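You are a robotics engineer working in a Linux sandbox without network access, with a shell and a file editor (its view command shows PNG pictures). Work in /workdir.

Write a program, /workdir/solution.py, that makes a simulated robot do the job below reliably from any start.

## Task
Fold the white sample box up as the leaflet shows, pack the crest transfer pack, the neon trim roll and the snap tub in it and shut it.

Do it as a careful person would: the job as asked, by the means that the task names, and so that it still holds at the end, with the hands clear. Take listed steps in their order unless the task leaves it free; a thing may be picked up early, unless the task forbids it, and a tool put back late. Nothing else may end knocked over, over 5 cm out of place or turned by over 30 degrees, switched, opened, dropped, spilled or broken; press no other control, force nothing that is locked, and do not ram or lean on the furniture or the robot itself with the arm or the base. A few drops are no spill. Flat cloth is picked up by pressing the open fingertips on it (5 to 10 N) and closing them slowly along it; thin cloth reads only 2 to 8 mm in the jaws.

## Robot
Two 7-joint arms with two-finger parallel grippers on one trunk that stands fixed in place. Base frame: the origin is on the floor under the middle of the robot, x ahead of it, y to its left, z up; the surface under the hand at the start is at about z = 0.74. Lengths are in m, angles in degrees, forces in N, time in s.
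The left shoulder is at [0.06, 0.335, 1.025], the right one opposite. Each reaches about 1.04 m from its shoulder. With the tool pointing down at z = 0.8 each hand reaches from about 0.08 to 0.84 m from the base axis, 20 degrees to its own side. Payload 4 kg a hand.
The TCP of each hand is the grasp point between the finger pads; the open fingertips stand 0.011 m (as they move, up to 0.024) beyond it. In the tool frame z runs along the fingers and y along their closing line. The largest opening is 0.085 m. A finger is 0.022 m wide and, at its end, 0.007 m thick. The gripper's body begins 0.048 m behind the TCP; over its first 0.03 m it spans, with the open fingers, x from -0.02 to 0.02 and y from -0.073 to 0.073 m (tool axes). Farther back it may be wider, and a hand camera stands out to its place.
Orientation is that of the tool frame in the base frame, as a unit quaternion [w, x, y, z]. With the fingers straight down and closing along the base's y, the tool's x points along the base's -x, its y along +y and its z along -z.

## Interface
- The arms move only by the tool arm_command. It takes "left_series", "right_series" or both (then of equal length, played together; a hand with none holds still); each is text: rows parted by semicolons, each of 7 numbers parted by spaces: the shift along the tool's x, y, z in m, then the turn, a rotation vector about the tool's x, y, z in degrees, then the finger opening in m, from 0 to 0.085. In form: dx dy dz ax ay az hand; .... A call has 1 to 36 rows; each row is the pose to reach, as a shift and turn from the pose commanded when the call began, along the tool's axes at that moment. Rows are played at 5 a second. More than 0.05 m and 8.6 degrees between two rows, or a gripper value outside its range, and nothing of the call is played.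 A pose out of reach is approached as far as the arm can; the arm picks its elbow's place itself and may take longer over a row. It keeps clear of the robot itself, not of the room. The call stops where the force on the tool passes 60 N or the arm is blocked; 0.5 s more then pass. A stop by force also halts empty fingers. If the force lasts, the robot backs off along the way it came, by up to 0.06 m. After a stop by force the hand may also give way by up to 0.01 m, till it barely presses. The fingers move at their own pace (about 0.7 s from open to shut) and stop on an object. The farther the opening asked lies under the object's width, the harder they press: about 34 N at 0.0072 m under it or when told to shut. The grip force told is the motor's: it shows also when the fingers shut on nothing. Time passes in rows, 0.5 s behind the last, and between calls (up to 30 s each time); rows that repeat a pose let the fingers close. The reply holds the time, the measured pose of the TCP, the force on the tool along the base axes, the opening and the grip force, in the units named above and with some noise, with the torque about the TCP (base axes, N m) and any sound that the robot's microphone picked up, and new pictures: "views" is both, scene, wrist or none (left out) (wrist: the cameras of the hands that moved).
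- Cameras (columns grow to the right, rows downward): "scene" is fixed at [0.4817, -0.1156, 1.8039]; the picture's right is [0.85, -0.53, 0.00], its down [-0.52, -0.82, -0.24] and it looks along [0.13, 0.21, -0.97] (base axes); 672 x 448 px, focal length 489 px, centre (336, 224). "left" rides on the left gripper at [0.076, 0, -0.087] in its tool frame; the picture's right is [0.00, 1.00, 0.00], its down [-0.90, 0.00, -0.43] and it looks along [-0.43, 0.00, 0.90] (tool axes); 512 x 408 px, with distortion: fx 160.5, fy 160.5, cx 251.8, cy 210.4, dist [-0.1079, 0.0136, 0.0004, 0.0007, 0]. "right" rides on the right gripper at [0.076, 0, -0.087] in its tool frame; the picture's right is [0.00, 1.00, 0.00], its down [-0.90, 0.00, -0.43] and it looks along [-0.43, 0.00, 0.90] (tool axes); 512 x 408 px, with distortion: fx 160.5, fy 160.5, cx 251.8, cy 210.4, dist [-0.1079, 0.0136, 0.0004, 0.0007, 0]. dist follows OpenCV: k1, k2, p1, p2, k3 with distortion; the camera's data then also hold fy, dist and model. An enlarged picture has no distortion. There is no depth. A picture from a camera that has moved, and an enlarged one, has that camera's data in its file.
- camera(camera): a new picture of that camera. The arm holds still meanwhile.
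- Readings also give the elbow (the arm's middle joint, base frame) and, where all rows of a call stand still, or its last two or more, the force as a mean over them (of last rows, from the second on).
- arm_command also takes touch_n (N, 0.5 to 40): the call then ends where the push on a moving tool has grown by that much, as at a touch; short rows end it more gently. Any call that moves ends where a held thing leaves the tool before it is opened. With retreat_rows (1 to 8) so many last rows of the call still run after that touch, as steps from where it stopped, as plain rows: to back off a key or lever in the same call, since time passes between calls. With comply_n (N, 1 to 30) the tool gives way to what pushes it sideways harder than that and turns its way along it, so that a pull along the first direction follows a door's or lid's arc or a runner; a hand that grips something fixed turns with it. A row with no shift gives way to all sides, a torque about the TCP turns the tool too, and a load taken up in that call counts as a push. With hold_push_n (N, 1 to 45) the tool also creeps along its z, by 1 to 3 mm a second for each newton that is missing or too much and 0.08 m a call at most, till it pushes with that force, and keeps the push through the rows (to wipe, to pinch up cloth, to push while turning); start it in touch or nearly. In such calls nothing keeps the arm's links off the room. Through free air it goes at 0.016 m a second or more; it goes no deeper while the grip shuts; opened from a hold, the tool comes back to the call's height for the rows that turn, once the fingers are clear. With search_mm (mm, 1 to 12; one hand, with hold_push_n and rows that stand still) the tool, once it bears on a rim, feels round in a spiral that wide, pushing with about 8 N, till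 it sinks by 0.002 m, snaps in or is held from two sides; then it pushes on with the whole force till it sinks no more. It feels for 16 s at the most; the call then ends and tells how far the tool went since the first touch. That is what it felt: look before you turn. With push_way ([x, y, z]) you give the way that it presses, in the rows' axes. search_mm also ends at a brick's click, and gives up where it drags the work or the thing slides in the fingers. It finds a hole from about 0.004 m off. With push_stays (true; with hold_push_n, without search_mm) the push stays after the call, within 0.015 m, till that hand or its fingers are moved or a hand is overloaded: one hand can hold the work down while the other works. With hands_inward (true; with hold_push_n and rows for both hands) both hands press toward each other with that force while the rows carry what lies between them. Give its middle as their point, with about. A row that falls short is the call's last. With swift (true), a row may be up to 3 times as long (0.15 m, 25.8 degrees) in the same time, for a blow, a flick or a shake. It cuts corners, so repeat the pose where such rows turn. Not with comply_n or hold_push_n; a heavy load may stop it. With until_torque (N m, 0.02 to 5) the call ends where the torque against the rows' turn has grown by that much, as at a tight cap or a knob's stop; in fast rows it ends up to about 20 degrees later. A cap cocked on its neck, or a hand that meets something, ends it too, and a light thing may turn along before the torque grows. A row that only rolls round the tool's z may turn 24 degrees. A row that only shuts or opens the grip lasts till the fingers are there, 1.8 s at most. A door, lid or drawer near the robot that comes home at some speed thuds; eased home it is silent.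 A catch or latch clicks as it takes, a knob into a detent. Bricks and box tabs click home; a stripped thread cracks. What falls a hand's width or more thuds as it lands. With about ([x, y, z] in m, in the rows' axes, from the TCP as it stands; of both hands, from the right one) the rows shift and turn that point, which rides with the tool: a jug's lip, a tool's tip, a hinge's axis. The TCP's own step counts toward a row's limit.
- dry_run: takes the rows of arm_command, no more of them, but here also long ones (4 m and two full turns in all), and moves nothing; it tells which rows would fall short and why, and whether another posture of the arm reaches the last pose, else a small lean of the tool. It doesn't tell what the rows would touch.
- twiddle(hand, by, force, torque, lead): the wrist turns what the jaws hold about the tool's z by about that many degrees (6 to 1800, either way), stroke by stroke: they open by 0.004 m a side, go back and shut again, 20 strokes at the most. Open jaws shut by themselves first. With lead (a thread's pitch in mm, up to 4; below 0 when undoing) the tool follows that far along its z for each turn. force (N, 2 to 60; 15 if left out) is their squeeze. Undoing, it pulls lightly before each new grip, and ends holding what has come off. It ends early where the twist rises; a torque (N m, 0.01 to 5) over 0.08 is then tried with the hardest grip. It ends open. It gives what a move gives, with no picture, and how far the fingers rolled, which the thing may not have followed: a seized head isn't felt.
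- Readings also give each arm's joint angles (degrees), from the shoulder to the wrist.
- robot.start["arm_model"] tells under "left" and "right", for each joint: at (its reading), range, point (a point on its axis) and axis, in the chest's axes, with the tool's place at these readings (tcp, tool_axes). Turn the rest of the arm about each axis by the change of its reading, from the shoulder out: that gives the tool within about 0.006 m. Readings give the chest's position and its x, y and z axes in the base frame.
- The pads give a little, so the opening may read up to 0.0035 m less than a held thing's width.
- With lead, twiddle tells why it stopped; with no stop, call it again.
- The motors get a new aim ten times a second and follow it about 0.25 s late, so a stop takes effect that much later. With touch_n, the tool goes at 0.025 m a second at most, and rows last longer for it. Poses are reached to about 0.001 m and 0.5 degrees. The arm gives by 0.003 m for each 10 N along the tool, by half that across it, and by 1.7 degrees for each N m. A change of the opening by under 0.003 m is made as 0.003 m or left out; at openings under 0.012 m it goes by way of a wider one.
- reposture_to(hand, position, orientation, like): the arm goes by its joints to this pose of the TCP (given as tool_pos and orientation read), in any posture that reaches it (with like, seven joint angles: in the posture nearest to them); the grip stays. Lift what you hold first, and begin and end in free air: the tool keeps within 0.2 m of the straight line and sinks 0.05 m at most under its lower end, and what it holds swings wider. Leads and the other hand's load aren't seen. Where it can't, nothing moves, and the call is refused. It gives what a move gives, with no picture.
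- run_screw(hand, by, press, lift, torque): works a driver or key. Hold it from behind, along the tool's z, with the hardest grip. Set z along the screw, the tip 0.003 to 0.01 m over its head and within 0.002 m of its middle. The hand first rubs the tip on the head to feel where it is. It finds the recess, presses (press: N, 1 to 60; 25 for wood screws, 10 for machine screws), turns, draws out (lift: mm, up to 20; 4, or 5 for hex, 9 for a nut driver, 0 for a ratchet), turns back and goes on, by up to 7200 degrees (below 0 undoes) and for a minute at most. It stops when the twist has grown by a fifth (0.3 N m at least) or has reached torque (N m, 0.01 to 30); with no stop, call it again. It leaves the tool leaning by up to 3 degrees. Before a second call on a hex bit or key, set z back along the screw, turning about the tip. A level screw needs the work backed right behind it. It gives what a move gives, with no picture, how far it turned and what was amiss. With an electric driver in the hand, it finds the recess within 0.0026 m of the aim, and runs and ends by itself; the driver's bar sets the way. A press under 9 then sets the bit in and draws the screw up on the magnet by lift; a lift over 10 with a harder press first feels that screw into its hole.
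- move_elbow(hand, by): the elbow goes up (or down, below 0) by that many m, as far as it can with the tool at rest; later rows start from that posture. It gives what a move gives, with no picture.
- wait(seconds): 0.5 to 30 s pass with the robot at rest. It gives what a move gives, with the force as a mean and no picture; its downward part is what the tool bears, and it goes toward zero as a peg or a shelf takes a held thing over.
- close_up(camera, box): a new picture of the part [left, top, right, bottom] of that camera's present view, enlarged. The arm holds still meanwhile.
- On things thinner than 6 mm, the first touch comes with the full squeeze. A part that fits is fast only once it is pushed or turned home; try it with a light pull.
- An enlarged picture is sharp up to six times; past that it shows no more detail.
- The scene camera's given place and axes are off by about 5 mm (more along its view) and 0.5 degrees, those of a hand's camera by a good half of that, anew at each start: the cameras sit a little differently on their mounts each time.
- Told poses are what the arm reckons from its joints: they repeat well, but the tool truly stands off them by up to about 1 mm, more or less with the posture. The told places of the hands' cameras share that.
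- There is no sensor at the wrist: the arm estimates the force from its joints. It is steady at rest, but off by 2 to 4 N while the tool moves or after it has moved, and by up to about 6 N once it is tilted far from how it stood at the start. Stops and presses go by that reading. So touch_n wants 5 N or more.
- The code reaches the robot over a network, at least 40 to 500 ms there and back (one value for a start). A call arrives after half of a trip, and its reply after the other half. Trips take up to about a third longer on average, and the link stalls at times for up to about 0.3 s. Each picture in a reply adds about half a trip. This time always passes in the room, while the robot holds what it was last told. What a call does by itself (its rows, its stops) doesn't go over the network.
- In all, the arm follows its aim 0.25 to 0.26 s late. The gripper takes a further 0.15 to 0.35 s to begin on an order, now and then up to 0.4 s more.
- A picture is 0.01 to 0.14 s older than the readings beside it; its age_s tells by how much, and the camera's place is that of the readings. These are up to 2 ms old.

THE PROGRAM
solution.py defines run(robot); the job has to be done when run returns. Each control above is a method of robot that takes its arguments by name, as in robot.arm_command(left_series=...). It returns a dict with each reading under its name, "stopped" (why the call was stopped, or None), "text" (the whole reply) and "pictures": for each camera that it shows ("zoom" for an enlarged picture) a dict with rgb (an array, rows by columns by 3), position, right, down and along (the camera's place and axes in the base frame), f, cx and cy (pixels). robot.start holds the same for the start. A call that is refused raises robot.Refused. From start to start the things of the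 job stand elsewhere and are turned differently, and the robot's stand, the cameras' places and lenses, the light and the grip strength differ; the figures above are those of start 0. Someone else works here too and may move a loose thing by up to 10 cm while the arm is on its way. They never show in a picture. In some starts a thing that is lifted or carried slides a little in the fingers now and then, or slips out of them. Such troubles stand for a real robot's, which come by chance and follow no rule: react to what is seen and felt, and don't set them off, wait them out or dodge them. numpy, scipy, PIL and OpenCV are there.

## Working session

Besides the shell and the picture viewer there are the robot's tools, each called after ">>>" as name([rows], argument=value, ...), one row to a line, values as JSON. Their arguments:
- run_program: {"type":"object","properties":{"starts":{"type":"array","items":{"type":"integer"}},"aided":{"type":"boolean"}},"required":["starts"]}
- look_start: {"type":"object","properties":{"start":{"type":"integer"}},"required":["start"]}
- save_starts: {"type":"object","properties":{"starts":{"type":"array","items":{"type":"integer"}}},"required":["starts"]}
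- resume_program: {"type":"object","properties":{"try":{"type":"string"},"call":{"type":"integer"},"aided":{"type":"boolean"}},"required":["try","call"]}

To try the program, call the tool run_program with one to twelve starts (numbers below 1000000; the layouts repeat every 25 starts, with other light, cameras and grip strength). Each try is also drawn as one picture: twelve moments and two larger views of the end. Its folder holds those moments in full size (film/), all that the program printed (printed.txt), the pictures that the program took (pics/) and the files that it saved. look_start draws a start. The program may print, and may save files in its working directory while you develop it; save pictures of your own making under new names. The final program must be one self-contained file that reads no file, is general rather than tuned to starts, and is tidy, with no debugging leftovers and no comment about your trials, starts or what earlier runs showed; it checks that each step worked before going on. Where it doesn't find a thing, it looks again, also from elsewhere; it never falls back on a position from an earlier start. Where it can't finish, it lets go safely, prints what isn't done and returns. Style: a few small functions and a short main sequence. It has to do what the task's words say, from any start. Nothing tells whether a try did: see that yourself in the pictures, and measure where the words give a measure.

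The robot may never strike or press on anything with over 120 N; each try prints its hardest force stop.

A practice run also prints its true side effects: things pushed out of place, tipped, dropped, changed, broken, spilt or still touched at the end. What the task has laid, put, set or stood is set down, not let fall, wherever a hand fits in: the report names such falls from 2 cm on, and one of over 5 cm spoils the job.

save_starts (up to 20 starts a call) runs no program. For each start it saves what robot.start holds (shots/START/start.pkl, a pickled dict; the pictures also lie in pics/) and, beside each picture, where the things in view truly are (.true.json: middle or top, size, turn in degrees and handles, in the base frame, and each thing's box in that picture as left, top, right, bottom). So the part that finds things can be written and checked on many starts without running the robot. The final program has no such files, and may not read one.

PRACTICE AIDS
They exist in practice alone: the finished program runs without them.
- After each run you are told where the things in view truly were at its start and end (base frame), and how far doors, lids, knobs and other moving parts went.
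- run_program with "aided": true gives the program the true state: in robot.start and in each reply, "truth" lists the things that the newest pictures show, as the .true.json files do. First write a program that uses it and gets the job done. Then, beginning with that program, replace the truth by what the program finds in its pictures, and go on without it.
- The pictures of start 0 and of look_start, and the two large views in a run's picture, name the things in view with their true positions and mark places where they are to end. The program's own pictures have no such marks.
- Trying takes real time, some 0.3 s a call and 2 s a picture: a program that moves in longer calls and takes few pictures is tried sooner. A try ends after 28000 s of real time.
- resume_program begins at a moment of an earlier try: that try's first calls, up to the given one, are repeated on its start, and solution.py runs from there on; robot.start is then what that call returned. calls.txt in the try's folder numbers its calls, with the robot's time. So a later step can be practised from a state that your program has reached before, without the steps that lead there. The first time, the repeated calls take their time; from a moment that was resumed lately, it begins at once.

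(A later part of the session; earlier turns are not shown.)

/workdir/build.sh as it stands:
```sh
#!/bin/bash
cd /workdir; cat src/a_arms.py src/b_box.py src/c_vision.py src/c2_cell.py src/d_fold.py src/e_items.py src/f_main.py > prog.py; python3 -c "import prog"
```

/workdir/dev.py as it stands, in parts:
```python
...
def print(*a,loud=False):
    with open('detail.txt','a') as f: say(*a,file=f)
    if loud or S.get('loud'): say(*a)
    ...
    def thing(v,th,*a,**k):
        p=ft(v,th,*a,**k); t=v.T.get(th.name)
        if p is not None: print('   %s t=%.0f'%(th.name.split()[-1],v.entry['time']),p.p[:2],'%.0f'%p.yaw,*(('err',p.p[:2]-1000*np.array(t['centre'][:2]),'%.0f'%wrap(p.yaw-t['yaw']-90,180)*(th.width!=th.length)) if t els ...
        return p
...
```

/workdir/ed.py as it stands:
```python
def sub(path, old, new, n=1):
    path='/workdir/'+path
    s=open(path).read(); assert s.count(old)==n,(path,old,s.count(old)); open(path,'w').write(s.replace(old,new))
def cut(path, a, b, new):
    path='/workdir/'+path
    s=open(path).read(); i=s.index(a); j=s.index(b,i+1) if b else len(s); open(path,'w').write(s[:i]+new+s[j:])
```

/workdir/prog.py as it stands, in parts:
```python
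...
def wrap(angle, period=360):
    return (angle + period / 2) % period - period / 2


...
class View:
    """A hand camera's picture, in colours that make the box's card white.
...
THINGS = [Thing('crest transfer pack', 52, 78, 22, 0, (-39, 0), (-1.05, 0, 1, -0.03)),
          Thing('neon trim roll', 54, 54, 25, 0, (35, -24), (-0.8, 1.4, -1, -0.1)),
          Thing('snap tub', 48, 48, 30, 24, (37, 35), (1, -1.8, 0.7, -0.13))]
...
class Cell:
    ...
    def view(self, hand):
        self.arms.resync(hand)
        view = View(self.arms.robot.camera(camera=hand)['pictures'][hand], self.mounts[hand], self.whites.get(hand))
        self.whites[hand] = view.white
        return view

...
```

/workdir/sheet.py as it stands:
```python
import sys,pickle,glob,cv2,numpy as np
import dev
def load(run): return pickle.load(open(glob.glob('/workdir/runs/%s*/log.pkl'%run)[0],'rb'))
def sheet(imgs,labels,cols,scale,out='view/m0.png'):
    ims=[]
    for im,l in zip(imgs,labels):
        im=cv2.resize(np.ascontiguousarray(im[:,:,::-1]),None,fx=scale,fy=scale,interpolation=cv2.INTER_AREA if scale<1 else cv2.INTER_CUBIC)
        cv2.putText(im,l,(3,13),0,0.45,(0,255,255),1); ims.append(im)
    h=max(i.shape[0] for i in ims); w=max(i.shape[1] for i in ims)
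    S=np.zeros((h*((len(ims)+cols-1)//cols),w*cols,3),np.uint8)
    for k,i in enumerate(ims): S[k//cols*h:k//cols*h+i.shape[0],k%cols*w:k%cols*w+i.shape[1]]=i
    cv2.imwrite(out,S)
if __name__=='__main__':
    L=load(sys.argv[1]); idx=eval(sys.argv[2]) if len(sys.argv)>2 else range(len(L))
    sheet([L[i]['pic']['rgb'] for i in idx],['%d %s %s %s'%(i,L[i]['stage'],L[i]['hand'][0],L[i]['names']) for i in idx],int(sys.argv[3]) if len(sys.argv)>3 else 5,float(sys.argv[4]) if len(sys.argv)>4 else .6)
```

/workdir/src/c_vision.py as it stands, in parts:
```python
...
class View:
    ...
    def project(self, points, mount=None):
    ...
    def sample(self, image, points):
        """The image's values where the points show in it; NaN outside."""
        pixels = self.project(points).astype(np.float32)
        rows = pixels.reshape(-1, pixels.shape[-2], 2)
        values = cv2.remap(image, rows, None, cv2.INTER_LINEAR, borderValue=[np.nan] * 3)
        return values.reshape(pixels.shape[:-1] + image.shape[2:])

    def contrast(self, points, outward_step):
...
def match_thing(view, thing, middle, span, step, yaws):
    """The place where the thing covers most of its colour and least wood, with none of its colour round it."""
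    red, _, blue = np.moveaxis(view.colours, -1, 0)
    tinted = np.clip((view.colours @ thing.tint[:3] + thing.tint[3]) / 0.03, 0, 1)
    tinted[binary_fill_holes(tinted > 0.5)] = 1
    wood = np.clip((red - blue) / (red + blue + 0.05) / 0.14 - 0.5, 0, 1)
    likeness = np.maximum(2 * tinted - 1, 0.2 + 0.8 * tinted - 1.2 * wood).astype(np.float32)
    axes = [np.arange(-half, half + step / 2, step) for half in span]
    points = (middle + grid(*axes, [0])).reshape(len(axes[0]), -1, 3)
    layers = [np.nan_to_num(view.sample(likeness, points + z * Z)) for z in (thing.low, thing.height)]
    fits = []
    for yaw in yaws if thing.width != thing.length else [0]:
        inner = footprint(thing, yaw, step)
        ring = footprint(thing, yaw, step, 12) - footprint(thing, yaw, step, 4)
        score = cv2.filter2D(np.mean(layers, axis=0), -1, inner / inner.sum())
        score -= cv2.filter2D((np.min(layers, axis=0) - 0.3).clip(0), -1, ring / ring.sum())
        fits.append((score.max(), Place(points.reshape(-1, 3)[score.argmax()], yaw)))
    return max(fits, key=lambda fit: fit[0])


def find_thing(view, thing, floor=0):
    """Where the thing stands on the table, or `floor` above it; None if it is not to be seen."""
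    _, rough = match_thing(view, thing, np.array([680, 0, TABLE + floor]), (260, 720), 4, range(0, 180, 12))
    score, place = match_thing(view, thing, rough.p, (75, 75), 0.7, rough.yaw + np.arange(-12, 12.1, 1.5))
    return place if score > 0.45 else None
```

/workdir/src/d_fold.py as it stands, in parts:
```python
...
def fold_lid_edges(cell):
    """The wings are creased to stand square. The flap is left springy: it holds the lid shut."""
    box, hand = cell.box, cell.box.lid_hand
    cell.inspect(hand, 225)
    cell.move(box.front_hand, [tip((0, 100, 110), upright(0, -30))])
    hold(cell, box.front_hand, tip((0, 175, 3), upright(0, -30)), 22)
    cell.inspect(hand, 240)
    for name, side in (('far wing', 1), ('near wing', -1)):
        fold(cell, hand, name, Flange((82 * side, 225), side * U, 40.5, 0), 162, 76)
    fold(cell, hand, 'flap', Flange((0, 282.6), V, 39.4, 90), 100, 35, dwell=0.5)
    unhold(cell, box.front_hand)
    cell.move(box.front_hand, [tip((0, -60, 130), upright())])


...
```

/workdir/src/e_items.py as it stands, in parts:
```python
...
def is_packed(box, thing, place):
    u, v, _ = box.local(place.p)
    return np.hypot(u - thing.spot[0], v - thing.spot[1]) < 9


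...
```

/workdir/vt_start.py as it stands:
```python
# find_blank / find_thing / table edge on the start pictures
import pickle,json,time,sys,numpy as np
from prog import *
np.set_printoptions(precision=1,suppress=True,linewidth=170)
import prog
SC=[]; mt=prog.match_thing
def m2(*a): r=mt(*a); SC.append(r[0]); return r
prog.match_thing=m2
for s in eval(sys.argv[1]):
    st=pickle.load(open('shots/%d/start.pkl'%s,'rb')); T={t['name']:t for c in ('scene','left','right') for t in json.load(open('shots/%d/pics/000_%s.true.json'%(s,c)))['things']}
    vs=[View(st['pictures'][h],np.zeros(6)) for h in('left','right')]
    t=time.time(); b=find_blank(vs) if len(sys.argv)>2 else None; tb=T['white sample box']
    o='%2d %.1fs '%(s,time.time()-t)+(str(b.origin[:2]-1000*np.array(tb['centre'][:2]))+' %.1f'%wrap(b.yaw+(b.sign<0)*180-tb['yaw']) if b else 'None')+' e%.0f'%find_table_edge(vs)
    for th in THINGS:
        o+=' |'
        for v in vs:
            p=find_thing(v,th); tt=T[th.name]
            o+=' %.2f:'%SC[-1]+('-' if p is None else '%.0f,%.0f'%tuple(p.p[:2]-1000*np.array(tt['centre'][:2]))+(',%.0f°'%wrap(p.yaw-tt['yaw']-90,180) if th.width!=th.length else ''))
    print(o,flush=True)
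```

>>> run_program(starts=[19,13,0], aided=true)

```text
start 19: the program ran to its end; ended at 599 s after 276 calls; force stops 0; side effects: none; picture: runs/046_start19/film.png
truly, at the start (base frame, m): white sample box middle [0.659, 0.009, 0.741], turned 152.0 degrees; crest transfer pack middle [0.546, 0.398, 0.751], turned 75.0 degrees; white sample box inside top [0.658, 0.008, 0.743], turned 152.0 degrees; neon trim roll middle [0.514, -0.371, 0.752], turned 144.0 degrees; snap tub middle [0.637, -0.307, 0.755], turned -153.0 degrees; white sample box right front ear middle [0.612, 0.156, 0.741], turned to -0.0 degrees (shut 90.0, open 0.0); white sample box right side middle [0.561, 0.061, 0.741], turned to 0.0 degrees (shut 90.0, open 0.0); white sample box lid flap middle [0.517, -0.258, 0.741], turned to 0.0 degrees (shut 90.0, open 0.0); white sample box front wall middle [0.709, 0.102, 0.741], turned to -0.0 degrees (shut 90.0, open 0.0); white sample box lid middle [0.562, -0.173, 0.741], turned to 0.0 degrees (shut 90.0, open 0.0); white sample box wall top middle [0.721, 0.127, 0.741], turned to -0.0 degrees (shut 90.0, open 0.0); white sample box right back ear middle [0.512, -0.032, 0.741], turned to 0.0 degrees (shut 90.0, open 0.0); white sample box inner wall middle [0.734, 0.15, 0.741], turned to 0.0 degrees (shut 90.0, open 0.0); white sample box left lid wing middle [0.649, -0.223, 0.741], turned to 0.0 degrees (shut 90.0, open 0.0); white sample box right lid wing middle [0.472, -0.129, 0.741], turned to 0.0 degrees (shut 90.0, open 0.0); white sample box back wall middle [0.609, -0.084, 0.741], turned to -0.0 degrees (shut 90.0, open 0.0)
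truly, at the end (base frame, m): white sample box inside top [0.555, 0.056, 0.743], turned -179.0 degrees; white sample box wall top middle [0.554, 0.136, 0.789], turned to 91.0 degrees (shut 90.0, open 0.0); white sample box front wall middle [0.554, 0.139, 0.766], turned to 89.4 degrees (shut 90.0, open 0.0); white sample box inner wall middle [0.554, 0.132, 0.766], turned to 88.2 degrees (shut 90.0, open 0.0); white sample box lid flap middle [0.554, 0.127, 0.763], turned to 84.7 degrees (shut 90.0, open 0.0); white sample box lid middle [0.555, 0.05, 0.786], turned to 94.9 degrees (shut 90.0, open 0.0); white sample box right side middle [0.468, 0.056, 0.766], turned to 89.7 degrees (shut 90.0, open 0.0); white sample box right lid wing middle [0.474, 0.051, 0.768], turned to 92.9 degrees (shut 90.0, open 0.0); white sample box left lid wing middle [0.637, 0.053, 0.768], turned to 91.5 degrees (shut 90.0, open 0.0); white sample box left side middle [0.642, 0.058, 0.766], turned to 89.7 degrees (shut 90.0, open 0.0); white sample box back wall middle [0.556, -0.025, 0.766], turned to 87.5 degrees (shut 90.0, open 0.0)
truly, parts that move: white sample box right front ear turns from 90 (shut) to 0 (open) degrees: -0 at the start, -35.1 to 156 on the way, 89.6 at the end; white sample box right side turns from 90 (shut) to 0 (open) degrees: 0 at the start, 0 to 148.4 on the way, 89.7 at the end; white sample box lid flap turns from 90 (shut) to 0 (open) degrees: 0 at the start, 0 to 101.8 on the way, 84.7 at the end; white sample box front wall turns from 90 (shut) to 0 (open) degrees: -0 at the start, -0 to 90.8 on the way, 89.4 at the end; white sample box lid turns from 90 (shut) to 0 (open) degrees: 0 at the start, -0.1 to 94.9 on the way, 94.9 at the end; white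 sample box wall top turns from 90 (shut) to 0 (open) degrees: -0 at the start, -0 to 97.4 on the way, 91 at the end; white sample box right back ear turns from 90 (shut) to 0 (open) degrees: 0 at the start, -35 to 150.9 on the way, 89.4 at the end; white sample box inner wall turns from 90 (shut) to 0 (open) degrees: 0 at the start, 0 to 109.2 on the way, 88.2 at the end
FAILED t=598 ['shut_lid:1140', 'lid_is_shut:1125', 'observe:39', 'observe_box:437', 'match:433', 'search_angle:359', 'score:358', 'contrast:307', '<genexpr>:307', 'sample:301'] ValueError('cannot reshape array of size 0 into shape (0,2)')

start 13: the program ran to its end; ended at 580 s after 263 calls; force stops 0; side effects: none; picture: runs/046_start13/film.png
truly, at the start (base frame, m): white sample box middle [0.614, -0.073, 0.741], turned 20.0 degrees; crest transfer pack middle [0.612, 0.337, 0.751], turned 166.0 degrees; white sample box inside top [0.614, -0.071, 0.743], turned 20.0 degrees; neon trim roll middle [0.753, -0.322, 0.752], turned 47.0 degrees; snap tub middle [0.895, -0.268, 0.755], turned -104.0 degrees; white sample box left front ear middle [0.548, -0.212, 0.741], turned to -0.0 degrees (shut 90.0, open 0.0); white sample box inner wall middle [0.67, -0.223, 0.741], turned to 0.0 degrees (shut 90.0, open 0.0); white sample box wall top middle [0.66, -0.198, 0.741], turned to -0.0 degrees (shut 90.0, open 0.0); white sample box front wall middle [0.651, -0.172, 0.741], turned to -0.0 degrees (shut 90.0, open 0.0); white sample box lid middle [0.543, 0.121, 0.741], turned to -0.0 degrees (shut 90.0, open 0.0); white sample box lid flap middle [0.51, 0.211, 0.741], turned to 0.0 degrees (shut 90.0, open 0.0); white sample box left lid wing middle [0.448, 0.089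, 0.741], turned to 0.0 degrees (shut 90.0, open 0.0); white sample box left side middle [0.511, -0.111, 0.741], turned to 0.0 degrees (shut 90.0, open 0.0); white sample box right lid wing middle [0.636, 0.158, 0.741], turned to 0.0 degrees (shut 90.0, open 0.0); white sample box back wall middle [0.578, 0.026, 0.741], turned to -0.0 degrees (shut 90.0, open 0.0); white sample box left back ear middle [0.474, -0.012, 0.741], turned to 0.0 degrees (shut 90.0, open 0.0)
truly, at the end (base frame, m): white sample box middle [0.546, -0.062, 0.741], turned -1.0 degrees; crest transfer pack middle [0.508, -0.062, 0.754], turned 0.0 degrees; white sample box inside top [0.546, -0.061, 0.743], turned -1.0 degrees; neon trim roll middle [0.753, -0.322, 0.752], turned 47.0 degrees; snap tub middle [0.895, -0.268, 0.755], turned -104.0 degrees; white sample box left side middle [0.459, -0.061, 0.766], turned to 89.3 degrees (shut 90.0, open 0.0); white sample box wall top middle [0.545, -0.141, 0.789], turned to 91.4 degrees (shut 90.0, open 0.0); white sample box left back ear middle [0.487, 0.017, 0.766], turned to 88.9 degrees (shut 90.0, open 0.0); white sample box inner wall middle [0.545, -0.137, 0.766], turned to 87.7 degrees (shut 90.0, open 0.0); white sample box lid flap middle [0.549, 0.177, 0.886], turned to 49.9 degrees (shut 90.0, open 0.0); white sample box front wall middle [0.545, -0.144, 0.766], turned to 89.4 degrees (shut 90.0, open 0.0); white sample box back wall middle [0.547, 0.039, 0.755], turned to 35.1 degrees (shut 90.0, open 0.0); white sample box right back ear middle [0.607, 0.015, 0.766], turned to 89.1 degrees (shut 90.0, open 0.0); white sample box right side middle [0.633, -0.064, 0.766], turned to 89.4 degrees (shut 90.0, open 0.0); white sample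 box left lid wing middle [0.467, 0.11, 0.834], turned to 93.0 degrees (shut 90.0, open 0.0); white sample box lid middle [0.549, 0.118, 0.818], turned to 4.3 degrees (shut 90.0, open 0.0)
truly, parts that move: white sample box left front ear turns from 90 (shut) to 0 (open) degrees: -0 at the start, -32.6 to 153.4 on the way, 89.6 at the end; white sample box inner wall turns from 90 (shut) to 0 (open) degrees: 0 at the start, 0 to 110.3 on the way, 87.7 at the end; white sample box wall top turns from 90 (shut) to 0 (open) degrees: -0 at the start, -0 to 97.2 on the way, 91.4 at the end; white sample box front wall turns from 90 (shut) to 0 (open) degrees: -0 at the start, -0 to 90.9 on the way, 89.4 at the end; white sample box lid turns from 90 (shut) to 0 (open) degrees: -0 at the start, -0.1 to 17.3 on the way, 4.3 at the end; white sample box lid flap turns from 90 (shut) to 0 (open) degrees: 0 at the start, 0 to 92.3 on the way, 49.9 at the end; white sample box left lid wing turns from 90 (shut) to 0 (open) degrees: 0 at the start, 0 to 157 on the way, 93 at the end; white sample box left side turns from 90 (shut) to 0 (open) degrees: 0 at the start, 0 to 147.8 on the way, 89.3 at the end
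FAILED t=580 ['pack_all:1115', 'pack:1032'] Failed('the crest transfer pack could not be packed')

start 0: the program ran to its end; ended at 658 s after 267 calls; force stops 0; side effects: none; picture: runs/046_start0/film.png
truly, at the start (base frame, m): white sample box middle [0.612, -0.028, 0.741], turned -17.0 degrees; crest transfer pack middle [0.583, 0.423, 0.751], turned 141.0 degrees; white sample box inside top [0.613, -0.026, 0.743], turned -17.0 degrees; neon trim roll middle [0.572, -0.278, 0.752], turned 64.0 degrees; snap tub middle [0.714, -0.339, 0.755], turned -26.0 degrees; white sample box left back ear middle [0.537, 0.105, 0.741], turned to 0.0 degrees (shut 90.0, open 0.0); white sample box left lid wing middle [0.576, 0.202, 0.741], turned to 0.0 degrees (shut 90.0, open 0.0); white sample box back wall middle [0.643, 0.074, 0.741], turned to -0.0 degrees (shut 90.0, open 0.0); white sample box lid middle [0.671, 0.17, 0.741], turned to 0.0 degrees (shut 90.0, open 0.0); white sample box left side middle [0.506, 0.004, 0.741], turned to 0.0 degrees (shut 90.0, open 0.0); white sample box inner wall middle [0.566, -0.181, 0.741], turned to 0.0 degrees (shut 90.0, open 0.0); white sample box wall top middle [0.574, -0.155, 0.741], turned to -0.0 degrees (shut 90.0, open 0.0); white sample box front wall middle [0.582, -0.129, 0.741], turned to -0.0 degrees (shut 90.0, open 0.0); white sample box left front ear middle [0.475, -0.099, 0.741], turned to -0.0 degrees (shut 90.0, open 0.0); white sample box lid flap middle [0.699, 0.262, 0.741], turned to 0.0 degrees (shut 90.0, open 0.0); white sample box right lid wing middle [0.769, 0.144, 0.741], turned to 0.0 degrees (shut 90.0, open 0.0)
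truly, at the end (base frame, m): white sample box middle [0.543, -0.056, 0.741], turned -1.0 degrees; crest transfer pack middle [0.506, -0.056, 0.754], turned 0.0 degrees; white sample box inside top [0.543, -0.055, 0.743], turned -1.0 degrees; neon trim roll middle [0.572, -0.32, 0.752], turned 64.0 degrees; snap tub middle [0.714, -0.339, 0.755], turned -26.0 degrees; white sample box left side middle [0.456, -0.055, 0.766], turned to 89.4 degrees (shut 90.0, open 0.0); white sample box wall top middle [0.542, -0.135, 0.789], turned to 92.2 degrees (shut 90.0, open 0.0); white sample box left back ear middle [0.484, 0.023, 0.766], turned to 88.6 degrees (shut 90.0, open 0.0); white sample box inner wall middle [0.542, -0.131, 0.766], turned to 87.0 degrees (shut 90.0, open 0.0); white sample box front wall middle [0.542, -0.138, 0.766], turned to 89.4 degrees (shut 90.0, open 0.0); white sample box lid flap middle [0.546, 0.178, 0.891], turned to 49.8 degrees (shut 90.0, open 0.0); white sample box back wall middle [0.544, 0.045, 0.756], turned to 36.2 degrees (shut 90.0, open 0.0); white sample box right back ear middle [0.604, 0.022, 0.766], turned to 88.4 degrees (shut 90.0, open 0.0); white sample box right side middle [0.629, -0.057, 0.766], turned to 89.4 degrees (shut 90.0, open 0.0); white sample box left lid wing middle [0.464, 0.113, 0.836], turned to 93.6 degrees (shut 90.0, open 0.0); white sample box lid middle [0.545, 0.122, 0.821], turned to 5.3 degrees (shut 90.0, open 0.0)
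truly, parts that move: white sample box left back ear turns from 90 (shut) to 0 (open) degrees: 0 at the start, -27.9 to 150.4 on the way, 88.6 at the end; white sample box left lid wing turns from 90 (shut) to 0 (open) degrees: 0 at the start, 0 to 157.5 on the way, 93.6 at the end; white sample box back wall turns from 90 (shut) to 0 (open) degrees: -0 at the start, -0.1 to 85.7 on the way, 36.2 at the end; white sample box lid turns from 90 (shut) to 0 (open) degrees: 0 at the start, -0.1 to 18.2 on the way, 5.3 at the end; white sample box left side turns from 90 (shut) to 0 (open) degrees: 0 at the start, -0.1 to 146.7 on the way, 89.4 at the end; white sample box inner wall turns from 90 (shut) to 0 (open) degrees: 0 at the start, 0 to 108.6 on the way, 87 at the end; white sample box wall top turns from 90 (shut) to 0 (open) degrees: -0 at the start, -0 to 98 on the way, 92.2 at the end; white sample box front wall turns from 90 (shut) to 0 (open) degrees: -0 at the start, -0 to 90.8 on the way, 89.4 at the end
FAILED t=657 ['pack_all:1115', 'pack:1032'] Failed('the crest transfer pack could not be packed')
```

```bash
cd /workdir; sed -n '/== fold_sides/,$p' runs/046_start0/detail.txt | cut -c1-150; echo; sed -n '/== fold_sides/,$p' runs/046_start19/detail.txt | cut -c1-150; python3 - <<'E'
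import pickle
L=pickle.load(open('runs/046_start0/log.pkl','rb'))
print([(i,e['hand'][0],round(e['time'])) for i,e in enumerate(L) if e['stage']=='pack_all'])
E
```

```text
== fold_sides t=148.6
   seen t=155 r n=137 555.1,-53.5,-0.6 err 0.1,0.5,-0.6 
   seen t=188 r n=115 553.3,-53.7,-1.5 err 0.3,0.3,-0.5 *fs 84/84
   seen t=219 r n=99 555.7,-53.6,-0.8 err -0.3,0.4,0.2 *ns 87/87
== fold_ears t=219.4
   seen t=242 r n=116 556.1,-53.4,-0.8 err 0.1,0.6,0.2 *ffe 89/89
   seen t=262 r n=111 557.7,-52.6,-0.1 err 0.7,0.4,-0.1 *nfe 90/91
   seen t=274 l n=143 555.8,-51.2,-0.0 err -0.2,0.8,-0.0 
   seen t=296 l n=158 555.9,-51.4,0.0 err -0.1,0.6,0.0 *fbe 90/88
   seen t=316 l n=166 555.8,-51.5,-0.0 err -0.2,0.5,-0.0 *nbe 90/89
== lock_front_wall t=321.9
   seen t=328 r n=102 555.5,-53.0,-0.1 err 0.5,-0.0,-0.1 
   seen t=355 r n=99 555.4,-51.8,-0.5 err 0.4,1.2,-0.5 wt 0/8
   t=385.6 ['hold']  ['heard: click, click']
== fold_lid_edges t=394.8
   seen t=397 l n=141 554.6,-51.1,-0.2 err -0.4,0.9,-0.2 
   seen t=406 l n=81 555.1,-51.5,-0.3 err 0.1,0.5,-0.3 
   seen t=439 l n=76 555.2,-51.4,0.0 err 0.2,0.6,0.0 *fwg 91/91
   seen t=469 l n=68 555.4,-51.5,-0.2 err 0.4,1.5,-0.2 *nwg 94/94
   seen t=496 l n=62 556.4,-54.0,0.1 err 0.4,0.0,0.1 *f 48/50
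== raise_lid t=502.2
   seen t=504 r n=105 555.8,-54.4,0.0 err 0.8,0.6,0.0 
   seen t=549 r n=91 555.1,-55.0,-0.1 err 1.1,1.0,-0.1 *bw 39/37
== pack_all t=548.8
   pack t=561 [583.2 423.2] 51 err [0.2 0.2] 0
   pack t=564 [583.2 423.2] 51 err [0.2 0.2] 0
   TRUE MOVE crest transfer pack [583. 423. 751.] -> [517. -55. 754.] tilt 0
   pack t=589 [515.9 -30.5] 92 err [-1.1 24.5] 2
   pack t=598 [515.2 -33.5] 99 err [-1.8 21.5] 9
   tub t=598 [ 715.2 -338.7] 0 err [1.2 0.3] 
   pack t=608 [516.6 -50.7] 90 err [-0.4  4.3] 0
   pack t=611 [516.6 -50.7] 90 err [-0.4  4.3] 0
   t=615.9 ['pick'] stopped in row 1 (right hand): the force on the tool changed by as muc 
   pack t=620 [514.5 -50.7] 90 err [0.5 4.3] 0
   t=624.5 ['pick'] stopped in row 1 (right hand): the force on the tool changed by as muc 
   RESYNC t=629 right [-1.6 -0.6 -0.2] 0.4
   pack t=629 [511.2 -51.4] 88 err [0.2 4.6] -2
   pack t=632 [511.2 -51.4] 90 err [0.2 4.6] 0
   t=636.5 ['pick'] stopped in row 1 (right hand): the force on the tool changed by as muc 
   pack t=641 [510.  -50.7] 90 err [0.  5.3] 0
   t=645.3 ['pick'] stopped in row 1 (right hand): the force on the tool changed by as muc 
   pack t=650 [508.6 -50. ] 88 err [-0.4  6. ] -2
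   t=654.0 ['pick'] stopped in row 1 (right hand): the force on the tool changed by as muc 
FAILED t=657 ['pack_all:1115', 'pack:1032'] Failed('the crest transfer pack could not be packed')

== fold_sides t=117.6
   seen t=123 l n=118 557.5,55.2,-0.3 err -1.5,-0.8,-0.3 
   seen t=152 l n=108 556.0,55.5,0.8 err 0.0,-0.5,-0.2 *fs 84/85
   seen t=180 l n=98 557.6,54.6,0.4 err -0.4,-1.4,-0.6 *ns 87/87
== fold_ears t=179.7
   seen t=199 l n=112 557.3,54.7,0.5 err -0.7,-1.3,-0.5 *ffe 90/89
   seen t=216 l n=125 558.7,53.6,-0.4 err -1.3,-1.4,-0.4 *nfe 92/92
   seen t=225 r n=122 557.8,51.9,0.1 err -0.2,-1.1,0.1 
   seen t=243 r n=142 557.5,51.9,0.1 err -0.5,-1.1,0.1 *fbe 91/88
   seen t=261 r n=129 557.4,51.8,0.1 err -0.6,-1.2,0.1 *nbe 90/89
== lock_front_wall t=264.9
   seen t=270 l n=117 557.2,52.9,-0.3 err -0.8,-1.1,-0.3 
   seen t=295 l n=106 556.7,52.8,0.1 err -1.3,-0.2,0.1 
   t=321.0 ['hold']  ['heard: click, click']
== fold_lid_edges t=329.5
   seen t=332 r n=129 556.9,51.1,0.3 err -0.1,-0.9,0.3 
   seen t=338 r n=73 557.0,50.9,0.3 err -0.0,-1.1,0.3 
   seen t=367 r n=72 556.7,50.6,-0.2 err -0.3,-1.4,-0.2 *fwg 92/92
   seen t=394 r n=69 557.2,50.2,-0.1 err -0.8,-1.8,-0.1 *nwg 93/93
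   seen t=417 r n=63 557.2,51.2,-0.3 err -0.8,-0.8,-0.3 *f 48/49
== raise_lid t=421.3
   seen t=424 l n=118 557.3,51.1,-0.7 err 0.3,-1.9,-0.7 
   seen t=460 l n=100 557.2,51.8,-0.4 err 0.2,-1.2,-0.4 *bw 38/34 l 4/10
== pack_all t=459.9
   pack t=469 [545.8 397.3] 165 err [-0.2 -0.7] 0
   pack t=470 [545.8 397.3] 165 err [-0.2 -0.7] 0
   TRUE MOVE crest transfer pack [546. 398. 751.] -> [518.  53. 754.] tilt 0
   pack t=485 [519.2  51.9] 88 err [ 1.2 -1.1] -2
   roll t=492 [ 513.3 -370.7] 0 err [-0.7  0.3] 
   roll t=494 [ 513.3 -370.7] 0 err [-0.7  0.3] 
   TRUE MOVE neon trim roll [ 514. -371.  752.] -> [593.  77. 755.] tilt 0
   roll t=511 [593.3  71.2] 0 err [ 0.3 -5.8] 
   tub t=518 [ 632.6 -350.7] 0 err [-0.4 -0.7] 
   TRUE MOVE snap tub [ 633. -350.  755.] -> [594.  17. 758.] tilt 0
   tub t=534 [594.5  17.3] 0 err [0.5 0.3] 
== shut_lid t=539.2
   seen t=542 l n=97 556.5,52.0,-0.2 err -0.5,-1.0,-0.2 *bw 37/33 l 4/9
   TRUE MOVE crest transfer pack [518.  53. 754.] -> [517.  58. 754.] tilt 0
   TRUE MOVE snap tub [594.  17. 758.] -> [593.  22. 758.] tilt 0
FAILED t=598 ['shut_lid:1140', 'lid_is_shut:1125', 'observe:39', 'observe_box:437', 'match:433', 'search_angle:359', 'score:358', 'contrast:307', '<ge
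[(32, 'l', 561), (33, 'l', 564), (34, 'l', 589), (35, 'r', 598), (36, 'r', 608), (37, 'r', 611), (38, 'r', 620), (39, 'r', 629), (40, 'r', 632), (41, 'r', 641), (42, 'r', 650)]
```

```bash
cd /workdir && python3 - <<'E'
from sheet import *
A=load('046_start0'); B=load('046_start19')
ib=[i for i,e in enumerate(B) if e['stage'] in('pack_all','shut_lid')]
print(ib)
E_=[A[34],A[36],B[ib[2]],B[ib[5]],B[ib[7]],B[ib[-1]]]
sheet([e['pic']['rgb'] for e in E_],['%s %s %.0f'%(e['stage'],e['hand'],e['time']) for e in E_],3,1)
E
```

```text
[31, 32, 33, 34, 35, 36, 37, 38, 39, 40]
```

View /workdir/view/m0.png

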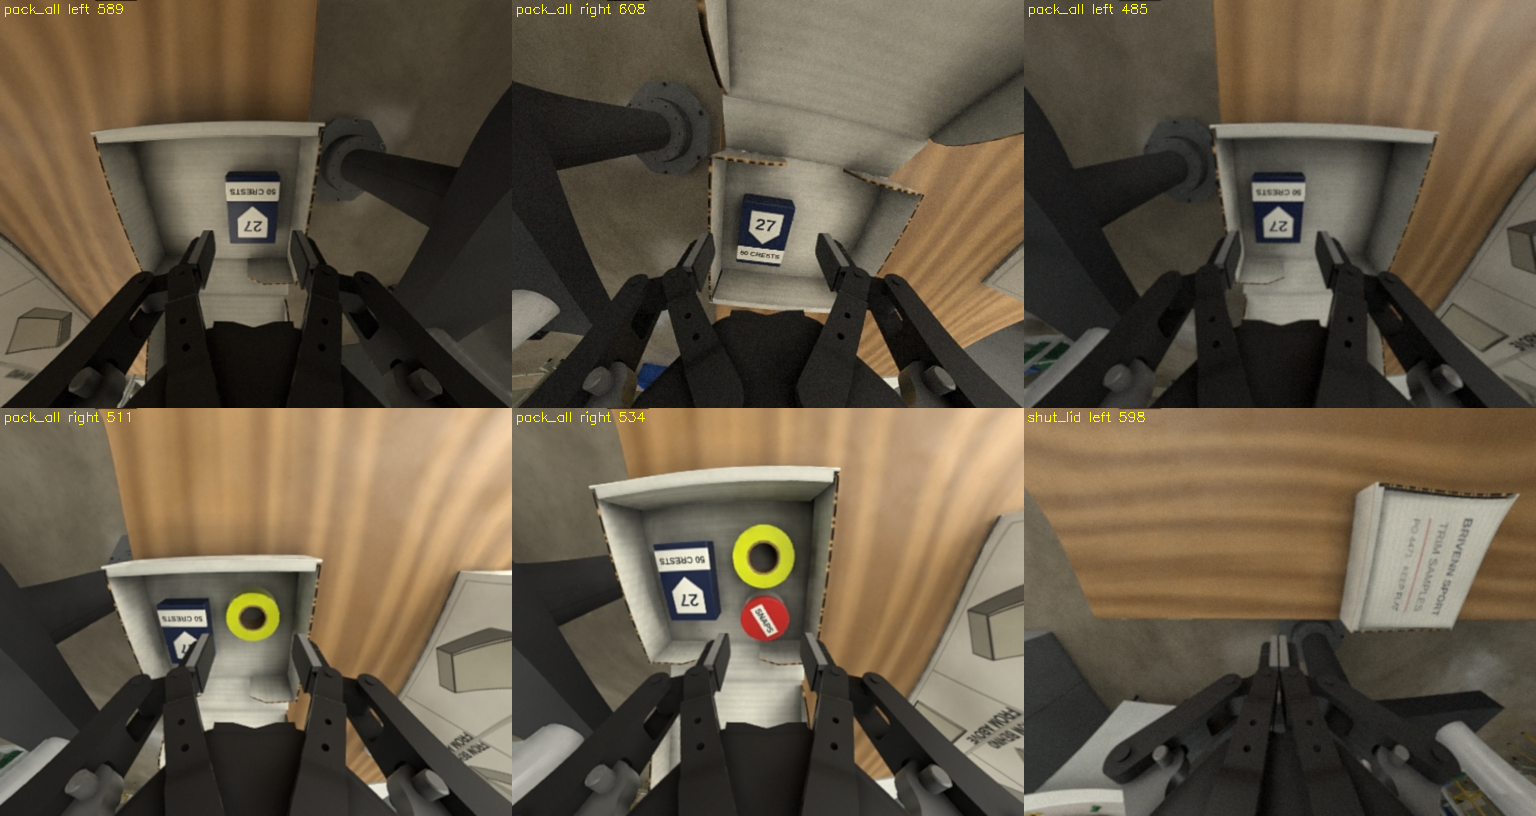

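```bash
cd /workdir && python3 - <<'E'
from sheet import *
from prog import *
A=load('046_start0'); B=load('046_start19'); C=load('046_start13')
ic=[i for i,e in enumerate(C) if e['stage'] in('pack_all',)]
ims=[]
for e,th in ((A[34],0),(A[36],0),(C[ic[2]],0),(B[36],1)):
    v=View(e['pic'],e['mount'],e['white']); th=THINGS[th]
    t=np.clip((v.colours @ th.tint[:3] + th.tint[3]) / 0.03, 0, 1)
    ims.append((np.clip(v.colours,0,1)**.7*255).astype(np.uint8)[120:300,170:350]); ims.append(np.dstack([(t*255).astype(np.uint8)]*3)[120:300,170:350])
    print(e['white'], v.colours[235,270].round(3), v.colours[176,252].round(3), v.colours[200,200].round(3))
sheet(ims,['']*8,4,2)
E
```

```text
[210.3 200.5 173.6] [0.1 0.2 0.3] [0.1 0.1 0.2] [0.8 0.7 0.7]
[217.5 209.6 185.5] [0.1 0.2 0.3] [0.5 0.5 0.5] [0.7 0.6 0.6]
[194.5 173.6 151.3] [0.1 0.2 0.3] [0.1 0.1 0.2] [0.9 0.9 0.9]
[216.7 214.  195.8] [0.5 0.5 0.5] [0.3 0.3 0.3] [0.2 0.2 0.3]
```

View /workdir/view/m0.png

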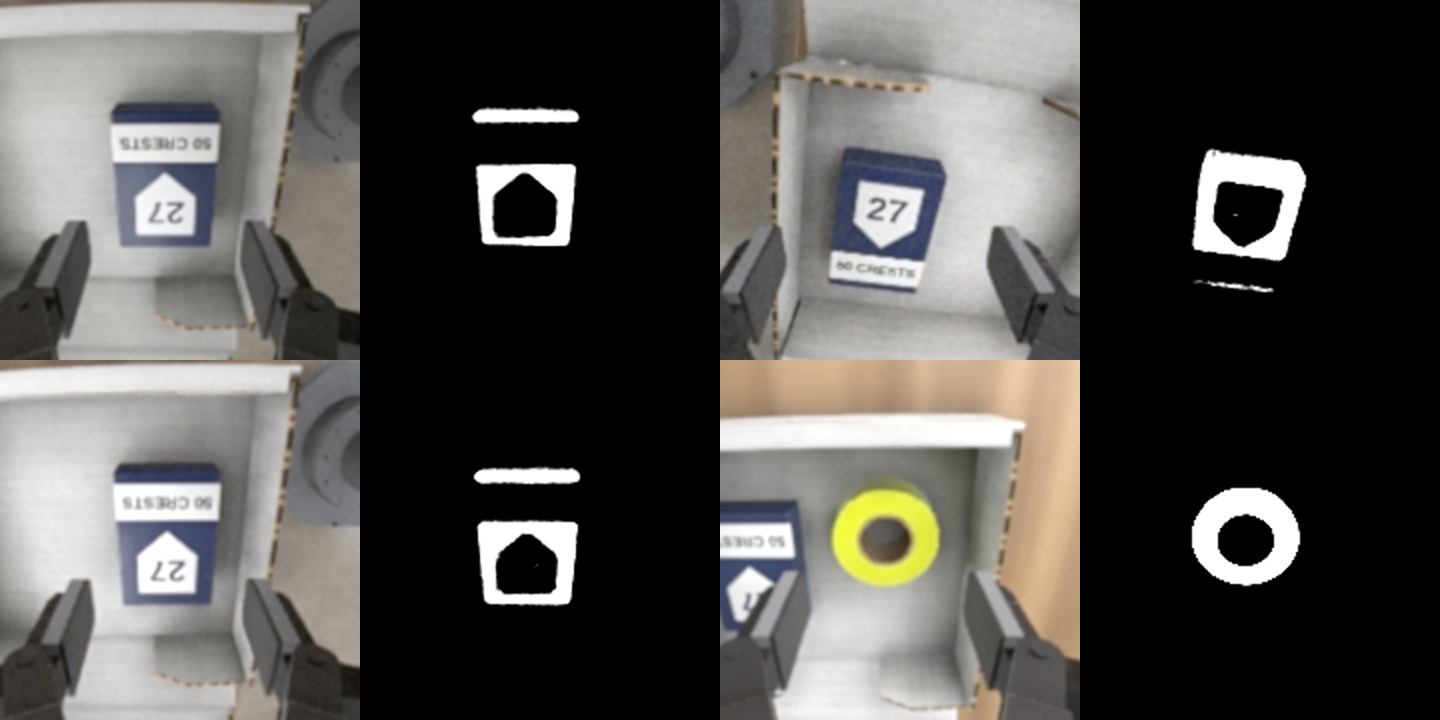

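```bash
cd /workdir && python3 - <<'E'
from ed import *
sub('src/c_vision.py','''        pixels = self.project(points).astype(np.float32)
        rows = pixels.reshape(-1, pixels.shape[-2], 2)
        values = cv2.remap(image, rows, None, cv2.INTER_LINEAR, borderValue=[np.nan] * 3)
        return values.reshape(pixels.shape[:-1] + image.shape[2:])
''','''        shape = points.shape[:-1] + image.shape[2:]
        if not points.size:
            return np.zeros(shape)
        pixels = self.project(points).astype(np.float32).reshape(-1, points.shape[-2], 2)
        return cv2.remap(image, pixels, None, cv2.INTER_LINEAR, borderValue=[np.nan] * 3).reshape(shape)
''')
sub('src/c_vision.py','''    layers = [np.nan_to_num(view.sample(likeness, points + z * Z)) for z in (thing.low, thing.height)]
''','''    layers = [np.nan_to_num(view.sample(likeness, points + z * Z)) for z in (thing.low, thing.height)]
    label = cv2.getStructuringElement(cv2.MORPH_ELLIPSE, [2 * round(15 / step) + 1] * 2)
    layers = [cv2.morphologyEx(layer, cv2.MORPH_CLOSE, label) for layer in layers]
''')
E
./build.sh; cat > vt_thing.py <<'E'
import sys,time
from sheet import load
from prog import *
import prog
np.set_printoptions(precision=1,suppress=True,linewidth=200)
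SC=[]; mt=prog.match_thing
def m2(*a): r=mt(*a); SC.append(r[0]); return r
prog.match_thing=m2
for run in sys.argv[1].split(','):
  for i,e in enumerate(load(run)):
    if e['names'] is None and e['stage'] in sys.argv[2].split(','):
        v=View(e['pic'],e['mount'],e['white']); o=''
        for th in THINGS:
            t=e['T'].get(th.name); p=find_thing(v,th,3 if t and t['centre'][2]*1000-th.height/2>742 else 0)
            o+=' | %.2f '%SC[-1]+('-' if p is None else 'FALSE?' if t is None else '%.1f,%.1f'%tuple(p.p[:2]-1000*np.array(t['centre'][:2]))+(',%.0f°'%wrap(p.yaw-t['yaw']-90,180) if th.width!=th.length else ''))
        print(run,i,e['hand'][0],o)
E
time python3 vt_thing.py 046_start0,046_start19 pack_all; python3 vt_start.py "range(0,20,3)"
```

```text
046_start0 32 l  | 0.94 0.2,0.2,0° | 0.20 - | 0.20 -
046_start0 33 l  | 0.94 0.2,0.2,0° | 0.20 - | 0.20 -
046_start0 34 l  | 0.92 -0.4,2.2,0° | 0.20 - | 0.20 -
046_start0 35 r  | 0.91 0.3,4.8,2° | 0.47 1.3,-0.1 | 1.00 1.2,0.3
046_start0 36 r  | 0.93 -0.4,0.3,-2° | 0.20 - | 0.20 -
046_start0 37 r  | 0.94 -0.4,0.3,0° | 0.20 - | 0.76 4.5,0.1
046_start0 38 r  | 0.96 0.5,-1.1,0° | 0.20 - | 0.87 4.0,-0.4
046_start0 39 r  | 0.95 0.2,0.6,-2° | 0.20 - | 0.91 4.0,-0.4
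046_start0 40 r  | 0.95 0.2,0.6,-2° | 0.20 - | 0.98 1.9,-2.5
046_start0 41 r  | 0.96 -0.7,0.6,-2° | 0.20 - | 0.93 1.9,-1.8
046_start0 42 r  | 0.95 -0.4,0.6,0° | 0.20 - | 0.97 1.9,-1.1
046_start19 31 l  | 0.93 -0.7,-0.7,0° | 0.20 - | 0.20 -
046_start19 32 l  | 0.93 0.0,-0.7,0° | 0.20 - | 0.20 -
046_start19 33 l  | 0.95 1.2,-1.1,-2° | 0.20 - | 0.20 -
046_start19 34 r  | 0.20 - | 0.98 -1.4,0.3 | 0.99 -1.1,-0.7
046_start19 35 r  | 0.20 - | 0.98 -1.4,0.3 | 0.99 -0.4,-0.7
046_start19 36 r  | 0.73 -4.2,13.5,-78° | 0.94 0.3,-1.6 | 0.20 -
046_start19 37 r  | 0.20 - | 0.20 - | 1.00 -0.4,-0.7
046_start19 38 r  | 0.98 -0.7,-0.4,0° | 0.99 0.0,-0.1 | 1.00 0.5,0.3
 0 0.0s None e457 | 0.83:-3,6,2° 0.72:4,-4,4° | 0.96:-3,-3 0.93:2,-2 | 0.99:-4,0 0.92:-1,-0
 3 0.0s None e455 | 0.26:- 0.62:2,10,9° | 0.88:-3,2 0.63:0,2 | 1.00:-1,3 1.00:-0,2
 6 0.0s None e457 | 0.72:-0,-2,-5° 0.46:-2,-2,-5° | 0.77:-1,5 0.73:0,-1 | 0.99:-1,10 1.00:1,-0
 9 0.0s None e456 | 0.73:-5,-0,2° 0.52:-15,-7,-84° | 0.91:1,-1 0.90:-1,-1 | 0.99:-1,1 0.99:-5,1
12 0.0s None e452 | 0.75:-6,-7,2° 0.28:- | 0.80:-7,-5 0.87:1,-5 | 1.00:-8,-4 1.00:-1,-5
15 0.0s None e457 | 0.86:0,-2,1° 0.60:4,-1,-4° | 0.92:-1,-3 0.92:5,-6 | 0.99:-1,-2 0.99:5,-6
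18 0.0s None e456 | 0.58:-0,2,2° 0.57:-2,-15,-2° | 0.84:-1,-1 0.30:- | 0.99:-3,0 0.98:-3,-4
real	0m5.970s
user	0m6.027s
sys	0m0.092s
```

```bash
cd /workdir && python3 - <<'E'
from ed import *
sub('src/e_items.py','v - thing.spot[1]) < 9','v - thing.spot[1]) < 12')
sub('src/d_fold.py','40.5, 0), 162, 76)','40.5, 0), 162, 82)')
E
./build.sh
```

```text
(no output)
```

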